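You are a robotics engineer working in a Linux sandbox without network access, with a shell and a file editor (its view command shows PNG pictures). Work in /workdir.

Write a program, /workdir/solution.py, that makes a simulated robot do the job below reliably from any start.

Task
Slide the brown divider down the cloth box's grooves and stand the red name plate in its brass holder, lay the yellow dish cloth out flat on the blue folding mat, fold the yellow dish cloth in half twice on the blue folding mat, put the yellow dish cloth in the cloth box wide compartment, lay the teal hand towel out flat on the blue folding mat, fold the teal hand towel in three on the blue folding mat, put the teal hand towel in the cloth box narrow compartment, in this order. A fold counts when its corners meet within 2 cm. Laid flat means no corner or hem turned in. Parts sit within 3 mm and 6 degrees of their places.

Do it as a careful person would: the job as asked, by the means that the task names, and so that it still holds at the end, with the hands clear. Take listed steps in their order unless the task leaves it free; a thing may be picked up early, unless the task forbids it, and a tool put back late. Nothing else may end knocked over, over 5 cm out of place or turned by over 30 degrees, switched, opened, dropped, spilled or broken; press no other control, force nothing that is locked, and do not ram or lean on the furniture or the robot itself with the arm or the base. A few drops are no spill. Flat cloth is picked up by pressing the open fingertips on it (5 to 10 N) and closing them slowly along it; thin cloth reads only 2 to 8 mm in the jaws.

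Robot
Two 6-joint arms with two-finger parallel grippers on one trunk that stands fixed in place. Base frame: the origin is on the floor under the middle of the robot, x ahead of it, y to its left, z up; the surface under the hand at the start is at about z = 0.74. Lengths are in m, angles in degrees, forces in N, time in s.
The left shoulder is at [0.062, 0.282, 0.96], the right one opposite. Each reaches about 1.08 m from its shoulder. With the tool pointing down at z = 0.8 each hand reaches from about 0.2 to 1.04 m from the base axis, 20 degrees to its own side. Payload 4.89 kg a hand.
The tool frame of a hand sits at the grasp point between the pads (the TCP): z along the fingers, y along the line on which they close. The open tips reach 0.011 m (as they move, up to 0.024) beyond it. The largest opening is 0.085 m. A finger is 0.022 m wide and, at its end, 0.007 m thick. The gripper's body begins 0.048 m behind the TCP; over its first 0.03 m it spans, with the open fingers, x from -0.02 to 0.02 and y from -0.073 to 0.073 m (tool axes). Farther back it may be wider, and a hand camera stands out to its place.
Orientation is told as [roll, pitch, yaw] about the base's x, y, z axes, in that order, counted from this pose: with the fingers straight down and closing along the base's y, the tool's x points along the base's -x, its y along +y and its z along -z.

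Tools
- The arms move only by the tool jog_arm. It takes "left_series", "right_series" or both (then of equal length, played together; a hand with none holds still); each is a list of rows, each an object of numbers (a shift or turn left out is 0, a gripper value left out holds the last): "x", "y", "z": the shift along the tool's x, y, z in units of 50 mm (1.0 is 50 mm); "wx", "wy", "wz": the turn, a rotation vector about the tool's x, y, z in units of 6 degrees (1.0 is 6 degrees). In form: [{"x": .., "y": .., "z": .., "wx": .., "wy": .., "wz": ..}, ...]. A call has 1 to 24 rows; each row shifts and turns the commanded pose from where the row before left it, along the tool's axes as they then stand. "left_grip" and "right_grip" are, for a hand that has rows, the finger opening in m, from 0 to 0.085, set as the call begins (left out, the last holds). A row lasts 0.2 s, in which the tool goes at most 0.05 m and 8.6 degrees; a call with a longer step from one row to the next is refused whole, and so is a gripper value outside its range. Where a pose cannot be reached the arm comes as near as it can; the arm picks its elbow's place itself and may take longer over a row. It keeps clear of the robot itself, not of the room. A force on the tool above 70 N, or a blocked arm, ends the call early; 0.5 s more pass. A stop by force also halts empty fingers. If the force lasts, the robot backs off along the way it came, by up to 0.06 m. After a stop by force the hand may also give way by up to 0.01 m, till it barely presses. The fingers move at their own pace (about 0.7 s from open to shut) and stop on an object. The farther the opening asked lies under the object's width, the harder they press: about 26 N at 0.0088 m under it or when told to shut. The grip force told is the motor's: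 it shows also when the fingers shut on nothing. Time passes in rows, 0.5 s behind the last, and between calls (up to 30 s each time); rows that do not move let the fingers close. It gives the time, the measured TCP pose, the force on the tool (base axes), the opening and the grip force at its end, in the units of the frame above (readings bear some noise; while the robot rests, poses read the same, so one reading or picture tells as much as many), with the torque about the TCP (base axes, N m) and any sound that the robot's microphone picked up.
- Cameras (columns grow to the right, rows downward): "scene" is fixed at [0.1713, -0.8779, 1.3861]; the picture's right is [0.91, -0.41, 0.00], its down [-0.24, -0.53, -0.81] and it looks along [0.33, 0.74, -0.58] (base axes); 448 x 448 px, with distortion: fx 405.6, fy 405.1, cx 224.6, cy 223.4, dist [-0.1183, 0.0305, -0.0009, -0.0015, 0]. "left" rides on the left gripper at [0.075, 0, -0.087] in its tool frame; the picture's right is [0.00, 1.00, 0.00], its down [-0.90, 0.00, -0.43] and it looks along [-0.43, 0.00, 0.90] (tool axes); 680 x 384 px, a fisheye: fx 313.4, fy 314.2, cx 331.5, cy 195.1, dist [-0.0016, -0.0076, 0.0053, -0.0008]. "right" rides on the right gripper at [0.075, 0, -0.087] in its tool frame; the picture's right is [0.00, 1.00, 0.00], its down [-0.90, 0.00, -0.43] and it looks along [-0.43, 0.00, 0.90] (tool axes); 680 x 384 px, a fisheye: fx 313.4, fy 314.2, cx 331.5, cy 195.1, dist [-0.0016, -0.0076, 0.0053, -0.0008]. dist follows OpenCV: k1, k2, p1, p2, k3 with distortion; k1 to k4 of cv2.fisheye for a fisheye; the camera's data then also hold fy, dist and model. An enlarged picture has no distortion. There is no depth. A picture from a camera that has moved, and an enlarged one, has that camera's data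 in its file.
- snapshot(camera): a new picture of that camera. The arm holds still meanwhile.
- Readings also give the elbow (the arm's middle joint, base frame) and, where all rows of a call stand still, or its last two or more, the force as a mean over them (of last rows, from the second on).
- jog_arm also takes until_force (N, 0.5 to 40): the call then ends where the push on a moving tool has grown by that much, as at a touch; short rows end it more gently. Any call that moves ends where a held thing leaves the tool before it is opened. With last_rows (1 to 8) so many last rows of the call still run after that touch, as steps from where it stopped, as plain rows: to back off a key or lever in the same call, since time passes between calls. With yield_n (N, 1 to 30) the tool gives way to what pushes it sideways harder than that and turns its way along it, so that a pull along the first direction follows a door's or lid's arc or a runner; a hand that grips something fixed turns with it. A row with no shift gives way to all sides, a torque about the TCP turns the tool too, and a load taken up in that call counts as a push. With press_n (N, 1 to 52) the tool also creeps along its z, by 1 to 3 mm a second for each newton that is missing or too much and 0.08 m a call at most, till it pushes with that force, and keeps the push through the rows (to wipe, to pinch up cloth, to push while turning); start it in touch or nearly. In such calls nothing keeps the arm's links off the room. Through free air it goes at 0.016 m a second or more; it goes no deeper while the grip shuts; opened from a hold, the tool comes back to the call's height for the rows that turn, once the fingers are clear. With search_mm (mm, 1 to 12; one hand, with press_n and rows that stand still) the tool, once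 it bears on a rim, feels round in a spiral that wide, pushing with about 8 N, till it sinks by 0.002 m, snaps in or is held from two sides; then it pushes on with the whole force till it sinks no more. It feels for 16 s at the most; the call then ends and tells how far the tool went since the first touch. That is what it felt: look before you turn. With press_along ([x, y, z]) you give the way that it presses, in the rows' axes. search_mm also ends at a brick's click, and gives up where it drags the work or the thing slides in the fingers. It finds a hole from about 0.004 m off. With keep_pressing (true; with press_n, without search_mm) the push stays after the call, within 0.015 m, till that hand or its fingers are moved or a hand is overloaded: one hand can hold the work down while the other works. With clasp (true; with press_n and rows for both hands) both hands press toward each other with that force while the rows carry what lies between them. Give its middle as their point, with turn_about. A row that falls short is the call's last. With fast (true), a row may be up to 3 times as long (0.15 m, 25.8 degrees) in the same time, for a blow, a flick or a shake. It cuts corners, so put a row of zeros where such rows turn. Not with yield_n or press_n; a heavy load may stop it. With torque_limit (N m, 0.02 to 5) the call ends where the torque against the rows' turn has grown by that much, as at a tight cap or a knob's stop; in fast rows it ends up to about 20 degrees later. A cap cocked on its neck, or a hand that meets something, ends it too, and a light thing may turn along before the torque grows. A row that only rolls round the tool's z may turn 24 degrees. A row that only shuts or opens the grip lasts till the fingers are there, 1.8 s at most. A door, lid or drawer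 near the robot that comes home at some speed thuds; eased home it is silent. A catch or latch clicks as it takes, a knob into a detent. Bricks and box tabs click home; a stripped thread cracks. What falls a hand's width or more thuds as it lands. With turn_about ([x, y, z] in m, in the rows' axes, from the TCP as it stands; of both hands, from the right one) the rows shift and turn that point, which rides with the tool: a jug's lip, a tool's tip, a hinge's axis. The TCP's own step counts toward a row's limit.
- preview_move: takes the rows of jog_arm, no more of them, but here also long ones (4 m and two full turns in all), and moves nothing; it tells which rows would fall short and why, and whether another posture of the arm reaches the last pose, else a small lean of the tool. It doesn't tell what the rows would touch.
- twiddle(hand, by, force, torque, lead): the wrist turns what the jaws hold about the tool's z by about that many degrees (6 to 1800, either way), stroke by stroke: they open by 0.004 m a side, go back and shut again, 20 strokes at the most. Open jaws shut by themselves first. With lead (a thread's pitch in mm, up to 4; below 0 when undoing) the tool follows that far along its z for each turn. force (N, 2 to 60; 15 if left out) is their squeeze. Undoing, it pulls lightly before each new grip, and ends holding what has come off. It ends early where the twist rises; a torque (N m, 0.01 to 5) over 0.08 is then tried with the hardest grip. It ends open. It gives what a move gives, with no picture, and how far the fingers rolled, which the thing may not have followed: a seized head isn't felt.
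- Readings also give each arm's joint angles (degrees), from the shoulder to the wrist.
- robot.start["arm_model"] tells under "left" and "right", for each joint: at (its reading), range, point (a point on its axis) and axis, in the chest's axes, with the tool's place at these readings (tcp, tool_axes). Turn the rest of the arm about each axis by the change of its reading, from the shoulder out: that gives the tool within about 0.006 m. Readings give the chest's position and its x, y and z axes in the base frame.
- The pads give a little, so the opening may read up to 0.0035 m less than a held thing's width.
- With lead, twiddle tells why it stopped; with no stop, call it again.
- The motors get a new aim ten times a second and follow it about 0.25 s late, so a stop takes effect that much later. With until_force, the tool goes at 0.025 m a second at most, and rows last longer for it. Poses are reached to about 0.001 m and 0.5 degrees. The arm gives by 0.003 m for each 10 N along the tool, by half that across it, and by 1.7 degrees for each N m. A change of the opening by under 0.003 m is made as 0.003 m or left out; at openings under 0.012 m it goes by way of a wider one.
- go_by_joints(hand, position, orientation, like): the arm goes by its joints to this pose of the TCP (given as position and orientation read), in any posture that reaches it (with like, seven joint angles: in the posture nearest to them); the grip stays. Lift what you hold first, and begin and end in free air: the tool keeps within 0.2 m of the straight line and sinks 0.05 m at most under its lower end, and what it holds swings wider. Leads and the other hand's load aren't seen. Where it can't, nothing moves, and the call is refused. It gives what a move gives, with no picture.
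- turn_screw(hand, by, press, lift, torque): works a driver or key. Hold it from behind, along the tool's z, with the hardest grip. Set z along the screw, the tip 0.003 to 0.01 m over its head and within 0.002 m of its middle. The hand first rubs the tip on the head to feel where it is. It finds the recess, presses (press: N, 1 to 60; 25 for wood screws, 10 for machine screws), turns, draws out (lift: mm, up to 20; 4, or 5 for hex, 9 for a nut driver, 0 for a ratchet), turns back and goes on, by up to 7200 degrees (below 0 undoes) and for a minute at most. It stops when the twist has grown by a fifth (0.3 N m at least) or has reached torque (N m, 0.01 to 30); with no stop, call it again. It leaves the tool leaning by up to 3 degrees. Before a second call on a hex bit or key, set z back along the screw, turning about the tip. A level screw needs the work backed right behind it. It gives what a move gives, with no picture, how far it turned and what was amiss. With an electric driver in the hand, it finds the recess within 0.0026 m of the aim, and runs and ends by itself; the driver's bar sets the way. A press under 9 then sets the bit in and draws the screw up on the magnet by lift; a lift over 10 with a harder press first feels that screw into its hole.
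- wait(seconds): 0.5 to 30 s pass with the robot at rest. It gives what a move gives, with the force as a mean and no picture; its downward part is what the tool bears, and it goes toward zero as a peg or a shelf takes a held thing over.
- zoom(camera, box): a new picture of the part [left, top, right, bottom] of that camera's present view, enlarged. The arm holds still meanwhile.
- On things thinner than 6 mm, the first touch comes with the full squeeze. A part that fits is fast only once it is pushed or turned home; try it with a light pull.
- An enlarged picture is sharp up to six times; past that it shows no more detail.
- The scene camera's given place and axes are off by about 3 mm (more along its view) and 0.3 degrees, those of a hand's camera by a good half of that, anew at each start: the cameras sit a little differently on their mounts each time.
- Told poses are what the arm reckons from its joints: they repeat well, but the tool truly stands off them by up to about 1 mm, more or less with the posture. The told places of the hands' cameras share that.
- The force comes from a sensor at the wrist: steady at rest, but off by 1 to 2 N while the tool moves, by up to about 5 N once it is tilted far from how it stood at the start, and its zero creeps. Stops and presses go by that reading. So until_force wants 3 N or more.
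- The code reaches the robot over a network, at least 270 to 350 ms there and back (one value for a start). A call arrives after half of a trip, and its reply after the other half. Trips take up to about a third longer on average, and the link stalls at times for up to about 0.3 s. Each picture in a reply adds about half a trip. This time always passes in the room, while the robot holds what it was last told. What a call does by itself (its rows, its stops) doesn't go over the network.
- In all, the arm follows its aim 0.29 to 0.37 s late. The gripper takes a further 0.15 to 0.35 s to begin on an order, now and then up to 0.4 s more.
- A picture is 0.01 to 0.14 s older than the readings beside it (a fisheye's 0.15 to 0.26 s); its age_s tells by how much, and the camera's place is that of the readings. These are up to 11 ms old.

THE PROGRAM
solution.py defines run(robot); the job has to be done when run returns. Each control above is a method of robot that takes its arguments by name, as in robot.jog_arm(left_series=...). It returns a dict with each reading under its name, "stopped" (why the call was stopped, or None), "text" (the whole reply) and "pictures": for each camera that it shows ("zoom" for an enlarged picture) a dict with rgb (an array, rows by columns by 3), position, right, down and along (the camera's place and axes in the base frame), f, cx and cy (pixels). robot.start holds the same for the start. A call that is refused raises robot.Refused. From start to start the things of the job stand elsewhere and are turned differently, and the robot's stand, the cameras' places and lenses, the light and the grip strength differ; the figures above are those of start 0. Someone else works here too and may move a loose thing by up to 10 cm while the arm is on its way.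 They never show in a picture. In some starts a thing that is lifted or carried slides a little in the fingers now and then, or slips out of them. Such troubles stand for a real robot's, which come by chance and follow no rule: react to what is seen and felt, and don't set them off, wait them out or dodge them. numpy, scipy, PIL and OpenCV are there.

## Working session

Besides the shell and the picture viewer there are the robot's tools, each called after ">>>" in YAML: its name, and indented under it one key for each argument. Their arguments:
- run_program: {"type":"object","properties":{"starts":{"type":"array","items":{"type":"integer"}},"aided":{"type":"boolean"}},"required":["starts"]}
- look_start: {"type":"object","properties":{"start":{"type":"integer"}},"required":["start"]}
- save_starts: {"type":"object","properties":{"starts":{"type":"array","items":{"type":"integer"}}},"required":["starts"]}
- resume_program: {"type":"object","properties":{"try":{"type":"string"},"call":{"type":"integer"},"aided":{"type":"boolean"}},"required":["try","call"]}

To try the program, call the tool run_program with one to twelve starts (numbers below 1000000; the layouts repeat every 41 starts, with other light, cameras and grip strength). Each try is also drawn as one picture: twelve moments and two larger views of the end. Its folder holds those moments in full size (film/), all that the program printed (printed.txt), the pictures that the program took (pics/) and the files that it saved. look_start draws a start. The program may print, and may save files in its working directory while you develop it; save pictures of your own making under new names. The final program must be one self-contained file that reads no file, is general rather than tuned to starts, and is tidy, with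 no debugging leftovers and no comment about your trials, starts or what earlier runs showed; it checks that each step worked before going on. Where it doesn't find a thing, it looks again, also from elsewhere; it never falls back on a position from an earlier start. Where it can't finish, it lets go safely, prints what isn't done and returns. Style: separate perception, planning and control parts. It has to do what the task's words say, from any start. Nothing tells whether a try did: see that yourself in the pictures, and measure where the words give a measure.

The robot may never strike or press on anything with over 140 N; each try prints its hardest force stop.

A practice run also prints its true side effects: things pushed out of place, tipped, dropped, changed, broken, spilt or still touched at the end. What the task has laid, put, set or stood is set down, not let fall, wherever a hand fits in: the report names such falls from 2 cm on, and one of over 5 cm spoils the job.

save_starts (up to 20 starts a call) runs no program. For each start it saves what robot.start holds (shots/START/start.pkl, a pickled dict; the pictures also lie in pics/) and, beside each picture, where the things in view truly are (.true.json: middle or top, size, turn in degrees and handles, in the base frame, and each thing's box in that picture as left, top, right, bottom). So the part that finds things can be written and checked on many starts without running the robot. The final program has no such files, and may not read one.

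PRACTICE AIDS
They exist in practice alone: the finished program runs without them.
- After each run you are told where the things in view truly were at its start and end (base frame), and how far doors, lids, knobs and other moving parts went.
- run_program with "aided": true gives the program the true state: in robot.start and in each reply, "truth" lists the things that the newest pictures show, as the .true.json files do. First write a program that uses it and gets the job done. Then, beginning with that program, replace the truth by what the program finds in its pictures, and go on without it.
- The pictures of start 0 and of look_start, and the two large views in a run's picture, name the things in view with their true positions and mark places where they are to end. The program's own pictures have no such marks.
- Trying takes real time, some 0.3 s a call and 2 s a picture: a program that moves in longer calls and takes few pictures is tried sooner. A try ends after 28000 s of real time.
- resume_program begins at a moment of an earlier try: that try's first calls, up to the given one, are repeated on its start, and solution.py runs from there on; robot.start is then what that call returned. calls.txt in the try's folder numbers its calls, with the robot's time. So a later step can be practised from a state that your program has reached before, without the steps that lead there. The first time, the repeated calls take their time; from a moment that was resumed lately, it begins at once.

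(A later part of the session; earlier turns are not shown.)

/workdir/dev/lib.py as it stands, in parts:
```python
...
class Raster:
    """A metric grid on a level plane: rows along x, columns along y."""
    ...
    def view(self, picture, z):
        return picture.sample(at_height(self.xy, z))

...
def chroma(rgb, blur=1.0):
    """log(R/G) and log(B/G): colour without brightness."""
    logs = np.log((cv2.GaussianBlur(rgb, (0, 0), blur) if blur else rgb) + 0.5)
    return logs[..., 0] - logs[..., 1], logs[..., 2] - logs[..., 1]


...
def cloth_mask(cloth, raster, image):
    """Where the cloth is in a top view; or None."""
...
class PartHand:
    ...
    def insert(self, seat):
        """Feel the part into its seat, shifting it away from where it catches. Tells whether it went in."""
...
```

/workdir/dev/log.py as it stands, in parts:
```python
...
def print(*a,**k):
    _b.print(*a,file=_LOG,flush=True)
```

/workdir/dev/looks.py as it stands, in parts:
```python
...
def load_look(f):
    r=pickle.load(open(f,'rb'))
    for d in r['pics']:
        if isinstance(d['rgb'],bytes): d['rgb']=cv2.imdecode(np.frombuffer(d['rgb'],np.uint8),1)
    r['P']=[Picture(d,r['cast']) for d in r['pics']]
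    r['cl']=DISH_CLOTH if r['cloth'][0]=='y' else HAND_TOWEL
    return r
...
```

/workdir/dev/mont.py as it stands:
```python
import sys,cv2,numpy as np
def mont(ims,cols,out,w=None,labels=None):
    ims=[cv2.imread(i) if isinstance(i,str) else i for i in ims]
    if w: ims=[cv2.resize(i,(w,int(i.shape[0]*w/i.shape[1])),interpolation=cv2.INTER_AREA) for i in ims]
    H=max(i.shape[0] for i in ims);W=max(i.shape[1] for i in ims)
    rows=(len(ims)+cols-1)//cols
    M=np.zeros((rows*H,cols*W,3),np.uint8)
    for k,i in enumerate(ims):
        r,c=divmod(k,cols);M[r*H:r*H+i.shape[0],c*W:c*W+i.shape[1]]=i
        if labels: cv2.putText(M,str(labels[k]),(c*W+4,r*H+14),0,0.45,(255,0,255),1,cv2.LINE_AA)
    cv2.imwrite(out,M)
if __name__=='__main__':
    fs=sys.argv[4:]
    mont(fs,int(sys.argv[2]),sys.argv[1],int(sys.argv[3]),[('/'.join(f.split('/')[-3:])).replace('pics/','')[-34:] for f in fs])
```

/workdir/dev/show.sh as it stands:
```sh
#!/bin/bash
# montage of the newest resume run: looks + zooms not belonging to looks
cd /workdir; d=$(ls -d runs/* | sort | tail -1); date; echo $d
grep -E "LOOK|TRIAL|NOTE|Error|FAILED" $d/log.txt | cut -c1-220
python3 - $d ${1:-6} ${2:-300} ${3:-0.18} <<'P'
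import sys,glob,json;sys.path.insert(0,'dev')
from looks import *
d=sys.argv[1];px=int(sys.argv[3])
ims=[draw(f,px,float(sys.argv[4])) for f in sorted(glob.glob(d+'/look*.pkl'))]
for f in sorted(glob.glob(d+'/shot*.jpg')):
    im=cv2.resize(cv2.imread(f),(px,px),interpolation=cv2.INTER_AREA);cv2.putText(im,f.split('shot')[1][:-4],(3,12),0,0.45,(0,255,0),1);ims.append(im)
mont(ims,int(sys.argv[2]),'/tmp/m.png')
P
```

>>> resume_program:
  try: "runs/031_start7"
  call: 97
  aided: true

```text
start 7: the program ran to its end; ended at 307 s after 70 calls; force stops 0; side effects: none; picture: runs/060_start7/film.png
truly, at the start (base frame, m): brown divider middle [0.764, -0.137, 0.768], turned -82.0 degrees; red name plate middle [0.823, -0.129, 0.781], turned -82.0 degrees; yellow dish cloth middle [0.465, 0.197, 0.76], its own corners [[0.442, 0.217, 0.741], [0.45, 0.134, 0.741], [0.519, 0.186, 0.741], [0.449, 0.303, 0.741]], 25% lying open; blue folding mat top [0.52, -0.08, 0.742], turned -90.0 degrees; cloth box wide compartment top [0.587, -0.43, 0.746], turned -90.0 degrees; teal hand towel middle [0.685, 0.207, 0.754], its own corners [[0.764, 0.254, 0.779], [0.758, 0.172, 0.741], [0.714, 0.081, 0.743], [0.553, 0.208, 0.741]], 45% lying open; cloth box narrow compartment top [0.433, -0.43, 0.746], turned -90.0 degrees; cloth box middle [0.535, -0.43, 0.758], turned -90.0 degrees; slotted rest middle [0.794, -0.133, 0.749], turned -82.0 degrees
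truly, at the end (base frame, m): brown divider middle [0.764, -0.137, 0.768], turned -82.0 degrees; red name plate middle [0.823, -0.129, 0.781], turned -82.0 degrees; yellow dish cloth middle [0.582, -0.45, 0.751], its own corners [[0.514, -0.385, 0.748], [0.514, -0.373, 0.75], [0.514, -0.376, 0.751], [0.518, -0.395, 0.747]], 26% lying open; blue folding mat top [0.52, -0.08, 0.742], turned -90.0 degrees; cloth box wide compartment top [0.587, -0.43, 0.746], turned -90.0 degrees; teal hand towel middle [0.685, 0.207, 0.754], its own corners [[0.764, 0.254, 0.779], [0.758, 0.172, 0.741], [0.714, 0.081, 0.743], [0.553, 0.209, 0.743]], 45% lying open; cloth box narrow compartment top [0.433, -0.43, 0.746], turned -90.0 degrees; cloth box middle [0.535, -0.43, 0.758], turned -90.0 degrees; slotted rest middle [0.794, -0.133, 0.749], turned -82.0 degrees
open [0.0056, 0.0032]
hang 511,-21,24 521,-23,19 523,-28,26 492,-27,34
open [0.0032, 0.0035] 601,-27,3 607,-26,5 605,-30,6 594,-31,1
quarter [[-1, 2, 2], [5, 3, 4], [3, -2, 6], [-8, -2, 0]] max 14 len [135, 144, 146, 138]
open [0.0035] 514,-385,8 516,-382,10 514,-386,11 518,-395,5
after [[-1, 2, 3], [0, 5, 5], [-1, 1, 6], [3, -8, 0]] max 14 len [155, 150, 159, 160]
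tugged [[-1, -3, 1], [-1, 9, 3], [-1, 6, 4], [3, -13, 0]] max 23 len [154, 159, 160, 162]
```

```bash
cd /workdir && dev/show.sh 4 360 0.15 | cut -c1-120 | head -1; python3 -c "
import cv2,numpy as np
cv2.imwrite('/tmp/m.png',np.vstack([cv2.imread('/tmp/m1.png'),cv2.imread('/tmp/m.png')]))"
```

```text
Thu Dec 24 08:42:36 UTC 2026
```

View /tmp/m.png

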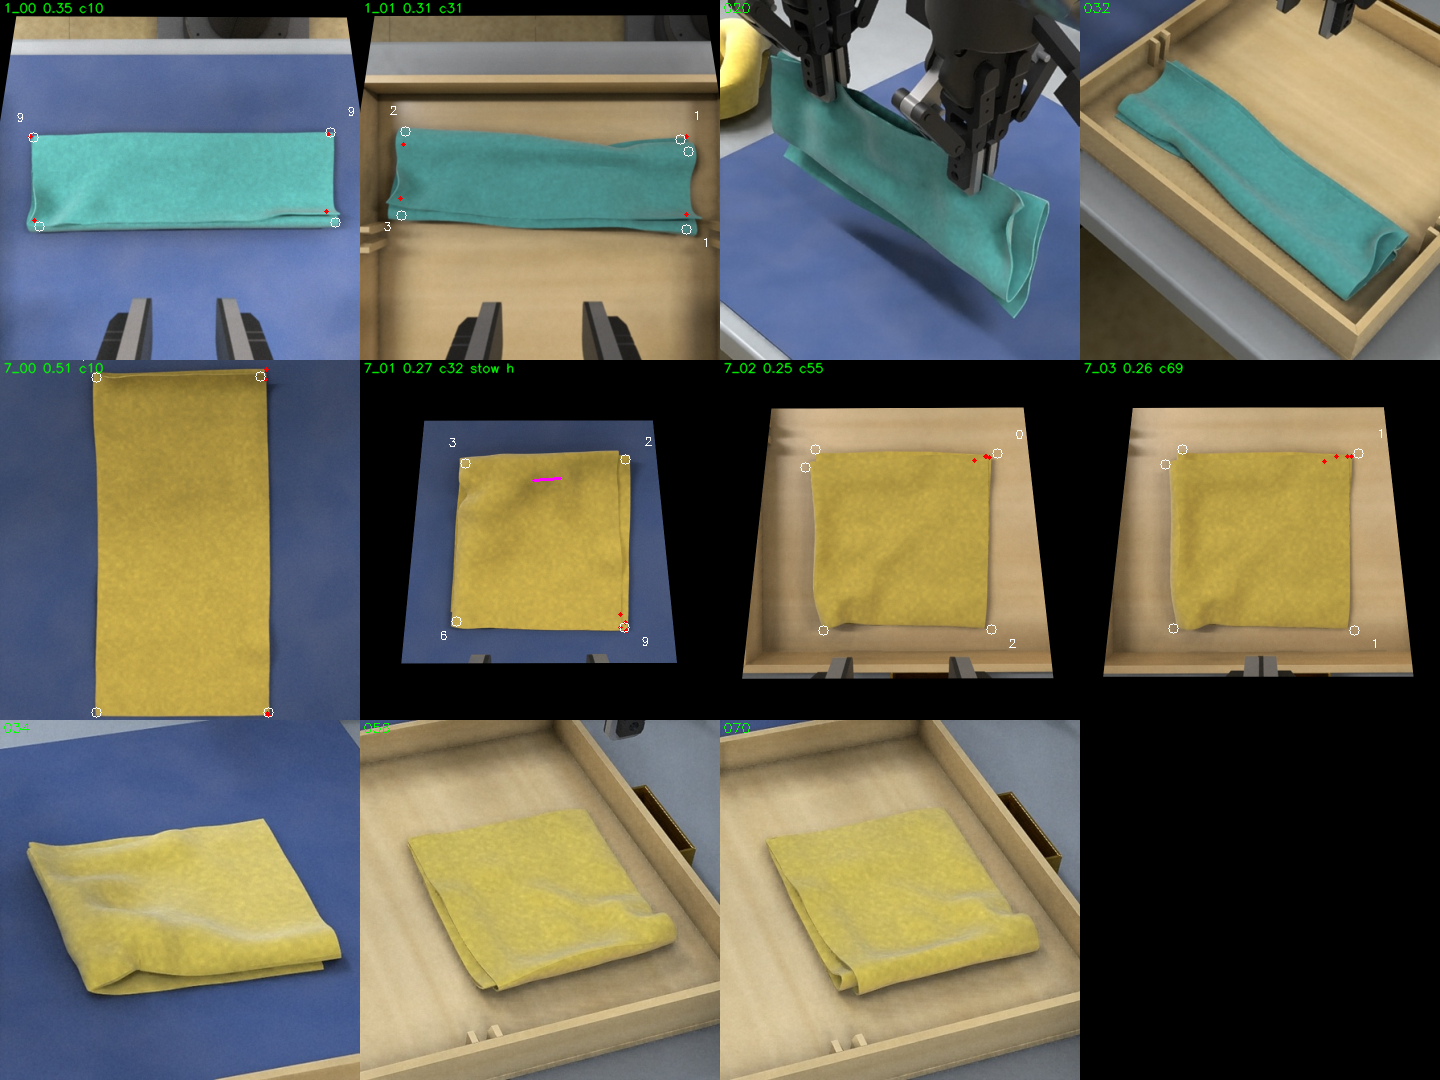

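```bash
cd /workdir && cat src/10_camera.py | sed -n 50,130p; cat dev/looks.py dev/ed.py; cat dev/r4.py
```

```text
    def __init__(self, points, step, margin=0.0):
        points = np.asarray(points, float)[:, :2]
        self.origin, self.step = points.min(axis=0) - margin, step
        self.shape = tuple(np.ceil((np.ptp(points, axis=0) + 2 * margin) / step).astype(int))
        self.xy = self.origin + step * np.stack(np.indices(self.shape), axis=-1)

    def view(self, picture, z):
        return picture.sample(at_height(self.xy, z))

    def read(self, image, xy):
        cells = (np.asarray(xy, float) - self.origin) / self.step
        return ndimage.map_coordinates(np.float32(image), np.moveaxis(cells, -1, 0), order=1, mode="nearest")

    def disc(self, diameter):
        width = 2 * int(round(diameter / self.step / 2)) + 1
        return cv2.getStructuringElement(cv2.MORPH_ELLIPSE, (width, width))

    def blob(self, mask, thinnest, least_area):
        """The largest patch of the mask that is nowhere too thin, holes filled; or None."""
        mask = cv2.morphologyEx(np.uint8(mask), cv2.MORPH_OPEN, self.disc(thinnest))
        count, labels, stats, _ = cv2.connectedComponentsWithStats(mask)
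        areas = stats[1:, cv2.CC_STAT_AREA] * self.step ** 2
        if count < 2 or areas.max() < least_area:
            return None
        return ndimage.binary_fill_holes(labels == 1 + areas.argmax())

    def outline(self, mask, spacing=0.001):
        """The mask's border, counter-clockwise in even steps."""
        borders, _ = cv2.findContours(np.uint8(mask), cv2.RETR_EXTERNAL, cv2.CHAIN_APPROX_NONE)
        ring = self.origin + self.step * max(borders, key=len)[:, 0, ::-1]
        if cv2.contourArea(np.float32(ring), oriented=True) < 0:
            ring = ring[::-1]
        ring = ndimage.gaussian_filter1d(ring, 1.0, axis=0, mode="wrap")
        ring = np.vstack([ring, ring[:1]])
        run = np.r_[0.0, np.cumsum(np.linalg.norm(np.diff(ring, axis=0), axis=1))]
        marks = np.arange(0.0, run[-1], spacing)
        return np.column_stack([np.interp(marks, run, ring[:, k]) for k in (0, 1)])


def chroma(rgb, blur=1.0):
    """log(R/G) and log(B/G): colour without brightness."""
    logs = np.log((cv2.GaussianBlur(rgb, (0, 0), blur) if blur else rgb) + 0.5)
    return logs[..., 0] - logs[..., 1], logs[..., 2] - logs[..., 1]


def is_blue(red, blue):
    return (blue > 0.18) & (red < -0.03) & (red > -0.45)


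def is_wood(red, blue):
    return (blue < -0.13) & (red > 0.04)


def redness(red, blue):
    """Zero for the table, the mat and the pale wood, in light or shade."""
    return red + 0.48 * blue


def is_brown(red, blue):
    return (redness(red, blue) > 0.075) & (redness(red, blue) < 0.3) & (blue < 0.12)


def is_red(red, blue):
    return redness(red, blue) > 0.38


def is_yellow(red, blue):
    return (blue < -0.42) & (red < 0.1 - 0.25 * blue)


def is_yellowish(red, blue):
    return (blue < -0.22) & (red < 0.15 - 0.25 * blue)


def is_teal(red, blue):
    return (red < -0.35) & (blue < 0.1)


def is_tealish(red, blue):
    return (red < -0.2 - 0.5 * np.maximum(blue, 0.0)) & (blue < 0.14)

import sys,glob,pickle;sys.path.insert(0,'/workdir/dev')
from lib import *
from mont import mont
def load_look(f):
    r=pickle.load(open(f,'rb'))
    for d in r['pics']:
        if isinstance(d['rgb'],bytes): d['rgb']=cv2.imdecode(np.frombuffer(d['rgb'],np.uint8),1)
    r['P']=[Picture(d,r['cast']) for d in r['pics']]
    r['cl']=DISH_CLOTH if r['cloth'][0]=='y' else HAND_TOWEL
    return r
def draw(f,px=300,half=0.22,height=False,centre=None):
    r=load_look(f);z=r.get('z',MAT_Z)
    sh=measure_cloth(r['cl'],r['P'],r['frame'],z)
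    c=(r['frame'].min(0)+r['frame'].max(0))/2 if centre is None else centre
    if half is None: half=np.ptp(r['frame'],axis=0).max()/2
    ra=Raster([c-half,c+half-1e-6],2*half/px/2)
    im=ra.view(r['P'][0],z)
    im=np.clip(im*(200/np.percentile(im,99)),0,255).astype(np.uint8)[:,:,::-1]
    if height and sh is not None:
        H=sh.raster.read(sh.heights,ra.xy);M=sh.raster.read(sh.mask,ra.xy)>.5
        im=np.where(M[...,None],cv2.applyColorMap(np.clip((H+0.004)/height*255,0,255).astype(np.uint8),cv2.COLORMAP_TURBO),im)
    im=cv2.resize(im,(px,px),interpolation=cv2.INTER_AREA)
    q=lambda p:tuple(int(v) for v in ((np.array(p[:2])-ra.origin)/ra.step/2)[::-1])
    if r['truth']:
        for p in r['truth']['own_corners']: cv2.circle(im,q(p),2,(0,0,255),-1)
    if sh is not None:
      for v in sh.vertices:
        cv2.circle(im,q(v.point),5,(255,255,255),1)
        if v.cornerness>0.05: cv2.putText(im,'%d'%min(9,v.cornerness*10),q(v.point-0.02*v.inward),0,0.4,(255,255,255),1)
    for p,d in r['pinches']: cv2.line(im,q(p-0.011*d),q(p+0.011*d),(255,0,255),2)
    lab=f.split('start')[1].replace('/look','').replace('.pkl','')+(' %.2f'%r['truth']['lies_open'] if r['truth'] else '')+' c%d'%r['call']+' '+r.get('note','')
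    cv2.putText(im,lab,(3,12),0,0.42,(0,255,0),1,cv2.LINE_AA)
    return im
if __name__=='__main__':
    cols=int(sys.argv[1]);px=int(sys.argv[2]);ims=[]
    for g in sys.argv[3:]:
        ims+= [draw(f,px) for f in sorted(glob.glob(g if g.endswith('pkl') else g+'/look*.pkl'))]
        if not g.endswith('pkl'):
            while len(ims)%cols: ims.append(np.zeros((px,px,3),np.uint8))
    mont(ims,cols,'/tmp/m.png')
def sub(f,a,b,n=1):
    f='/workdir/src/'+f;s=open(f).read();assert a in s,(f,a);open(f,'w').write(s.replace(a,b) if n==0 else s.replace(a,b,n))
def cut(f,a,b,new):
    "replace from marker a up to (not including) marker b (None: to the end)"
    f='/workdir/src/'+f;s=open(f).read();i=s.index(a);j=len(s) if b is None else s.index(b,i+1);open(f,'w').write(s[:i]+new+s[j:])
import sys,pickle,glob,time;sys.path.insert(0,'/workdir/dev')
from lib import *
from mont import mont
ims=[]
sel=sys.argv[1:]
for f in sorted(glob.glob('runs/033_*/parts.pkl')):
    o=pickle.load(open(f,'rb'));s=f.split('start')[1][:2]
    for k,(n,t,pics,c) in enumerate(o['sets']):
        if sel and s+'.%d'%k not in sel: continue
        part=DIVIDER if n[0]=='b' else NAME_PLATE
        ps=[Picture(d,o['cast']['right'],o['mount']['right']) for d in pics]
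        t0=time.time();fr=measure_part(part,ps)
        if fr is None: print(s,k,n[0],'None')
        else:
            e=np.concatenate([Silhouette(part,p).errors(fr) for p in ps]);z=part.corners(fr)[:,2]
            print(s,k,n[0],'d',((fr.centre-t['centre'])*1000).round(1),'yaw %.1f'%wrap(bearing(fr.axes[:,1])-t['yaw'],period=180),'tilt %.1f/%d'%(np.degrees(np.arccos(fr.axes[2,2] if part.lettering else abs(fr.axes[2,2]))),t['tilt']),'z',((np.array([z.min(),z.max()])-t['foot_top_z'])*1000).round(1),'in %.2f med %.2f'%(np.mean(abs(e)<0.001),np.median(e)*1000),'%.1fs'%(time.time()-t0))
        if sel:
            for p in ps:
                im=np.clip(p.rgb*(215/np.percentile(p.rgb,99)),0,255).astype(np.uint8)[:,:,::-1].copy();v=Silhouette(part,p)
                cv2.polylines(im,[v.outline],True,(0,255,0),1)
                if fr is not None: cv2.polylines(im,[np.int32(cv2.convexHull(np.float32(p.project(part.corners(fr)))))],True,(255,255,0),1)
                x,y,w,h=cv2.boundingRect(v.outline);y0=int(np.clip(y+h/2-150,0,380));ims.append(cv2.resize(im[y0:y0+300],(544,240),interpolation=cv2.INTER_AREA))
if ims: mont(ims,3,'/tmp/m.png')
```

```bash
cd /workdir && python3 - <<'P'
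import sys;sys.path.insert(0,'dev')
from looks import *
for f in ['runs/060_start7/look_02.pkl','runs/058_start7/look_02.pkl']:
    r=load_look(f);c=r['frame'].mean(0)
    ra=Raster([c-0.12,c+0.12],0.001);im=ra.view(r['P'][0],r['z']);R,B=chroma(im)
    print(f)
    for name,sl in (('row',np.s_[120,20:62:3]),('row2',np.s_[120,180:222:3]),('col',np.s_[180:230:3,120])):
        print(name,[(int(a*100),int(b*100)) for a,b in zip(R[sl],B[sl])])
P
```

```text
runs/060_start7/look_02.pkl
row [(17, -35), (17, -32), (16, -31), (17, -30), (16, -30), (16, -29), (15, -28), (16, -27), (15, -27), (15, -28), (13, -56), (15, -82), (16, -83), (16, -83)]
row2 [(14, -79), (15, -80), (14, -81), (14, -81), (14, -79), (16, -41), (16, -32), (15, -32), (15, -32), (15, -32), (15, -31), (16, -31), (15, -31), (15, -30)]
col [(14, -80), (15, -80), (15, -80), (15, -77), (16, -37), (16, -32), (17, -32), (18, -33), (18, -33), (18, -35), (19, -35), (20, -40), (21, -42), (22, -44), (21, -42), (16, -32), (15, -31)]
runs/058_start7/look_02.pkl
row [(19, -40), (19, -37), (17, -32), (17, -31), (16, -28), (16, -27), (16, -26), (15, -26), (14, -26), (14, -59), (14, -82), (15, -83), (15, -83), (15, -84)]
row2 [(15, -80), (15, -78), (16, -77), (17, -86), (16, -82), (15, -81), (15, -64), (16, -34), (16, -32), (16, -32), (16, -32), (16, -32), (16, -32), (16, -32)]
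col [(14, -82), (15, -83), (15, -82), (15, -82), (17, -73), (17, -33), (18, -36), (18, -36), (20, -41), (21, -43), (21, -44), (18, -36), (15, -31), (17, -37), (26, -77), (24, -66), (22, -65)]
```

```bash
cd /workdir && python3 - <<'P'
import sys;sys.path.insert(0,'dev')
from looks import *
for d in sorted(glob.glob('runs/031_*')):
    r=load_look(d+'/look_01.pkl');c=r['frame'].mean(0)
    ra=Raster(r['frame'],0.002);im=ra.view(r['P'][0],r['z']);R,B=chroma(im)
    m=cloth_mask(r['cl'],ra,im);m=cv2.erode(np.uint8(m),np.ones((5,5)))>0
    print(d,r['cloth'][0],np.percentile(B[m],[1,50,95,99]).round(2))
P
cat src/12_mat.py | sed -n 1,30p; cat src/31_part_hands.py | sed -n 1,80p | grep -n "def "; cat dev/t_flat.py | head -30
```

```text
runs/031_start0 y [-0.9  -0.83 -0.7  -0.48]
runs/031_start1 t [-0.05 -0.03 -0.02 -0.02]
runs/031_start10 y [-1.16 -0.83 -0.8  -0.67]
runs/031_start12 t [-0.04 -0.03 -0.02 -0.02]
runs/031_start15 y [-0.91 -0.85 -0.73 -0.63]
runs/031_start16 t [-0.04 -0.02 -0.02 -0.02]
runs/031_start2 y [-0.89 -0.84 -0.68 -0.43]
runs/031_start3 t [-0.06 -0.04 -0.02 -0.02]
runs/031_start5 t [-0.04 -0.03 -0.02 -0.02]
runs/031_start7 y [-1.   -0.82 -0.68 -0.55]
runs/031_start8 t [-0.04 -0.03 -0.03 -0.02]
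runs/031_start9 y [-0.89 -0.84 -0.8  -0.76]

# =============================================================================
# Perception: the mat
# =============================================================================

TABLE_AREA = np.array([[0.2, -0.85], [1.15, 0.75]])
MAT_SIZE = np.array([0.35, 0.37])


def spot_mat(picture):
    """The mat as a Rect; or None unless the picture shows all of it."""
    raster = Raster(TABLE_AREA, 0.002)
    blob = raster.blob(is_blue(*chroma(raster.view(picture, MAT_Z))), 0.008, 0.8 * MAT_SIZE.prod())
    if blob is None:
        return None
    mat = Rect.around(raster.xy[blob])
    return replace(mat, size=MAT_SIZE) if distance(mat.size, MAT_SIZE) < 0.02 else None


def table_top(mat):
    """The part of the table round the mat on which things can lie."""
    return Rect(mat.world([0.11, -0.05]), np.array([0.59, 1.2]), mat.yaw)


def mounting_error(pictures, mat):
    """How a camera sits on its mount and where the mat is, such that its edges agree in all the pictures."""
    sights = []
    for picture in pictures:
        rays = [points - picture.position for points in trace_rect(picture, mat, MAT_Z, 0.012, is_blue)]
        sights.append([ray[np.linalg.norm(ray[:, :2], axis=1) < -1.3 * ray[:, 2]] @ picture.axes.T for ray in rays])
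7:    def __init__(self, rig, grasp):
10:    def holding(self):
13:    def held_frame(self):
18:    def take(self, frame, **others):
32:    def carry(self, frame, speed=0.2):
36:    def set_down(self, frame):
40:    def feel_in(self, aim):
54:    def insert(self, seat):
65:    def let_go(self):
70:def press_home(rig, poses):

import pickle, time, traceback
def truth(rig,name):
    for t in rig.readings.get('truth',[]) or []:
        if t['name'].startswith(name): return t

class ClothWork:
    def __init__(self, rig, mat, cloth):
        self.rig, self.mat, self.cloth = rig, mat, cloth
        self.n=0
    def look(self, hand=None, region=None):
        rig, mat = self.rig, self.mat
        hand = hand or ("left" if mat.centre[1] > -0.01 else "right")
        if region is None: region = mat.corners(0.0)
        views = stereo_viewpoints(hand, region, MAT_Z)
        rig.travel({hand: views[0], OTHER[hand]: parking_pose(OTHER[hand], mat)}, grip=PINCH_OPENING)
        rough = spot_cloth(self.cloth, rig.snapshot(hand), mat)
        frame = np.concatenate([rough + 0.02 * direction(a) for a in (0, 90, 180, 270)])
        pictures = []
        for k, view in enumerate(views):
            if k: rig.move({hand: view}, {hand: view})
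            pictures.append(rig.close_up(hand, at_height(frame, MAT_Z + 0.005)))
        shape = measure_cloth(self.cloth, pictures, frame, MAT_Z)
        self.rec = dict(pics=[p.data for p in pictures], cast=rig.cast[hand], frame=frame, cloth=self.cloth.name, truth=truth(rig,self.cloth.name), mat=(mat.centre,mat.size,mat.yaw), call=NCALL[0])
        return shape
    def save(self, pinches):
        self.rec['pinches']=[(p.point,p.inward) for p in pinches]
        for d in self.rec['pics']:
            if not isinstance(d['rgb'],bytes): d['rgb']=cv2.imencode('.png',d['rgb'])[1].tobytes()
        pickle.dump(self.rec,open('look_%s_%02d.pkl'%(self.cloth.name[0],self.n),'wb')); self.n+=1
```

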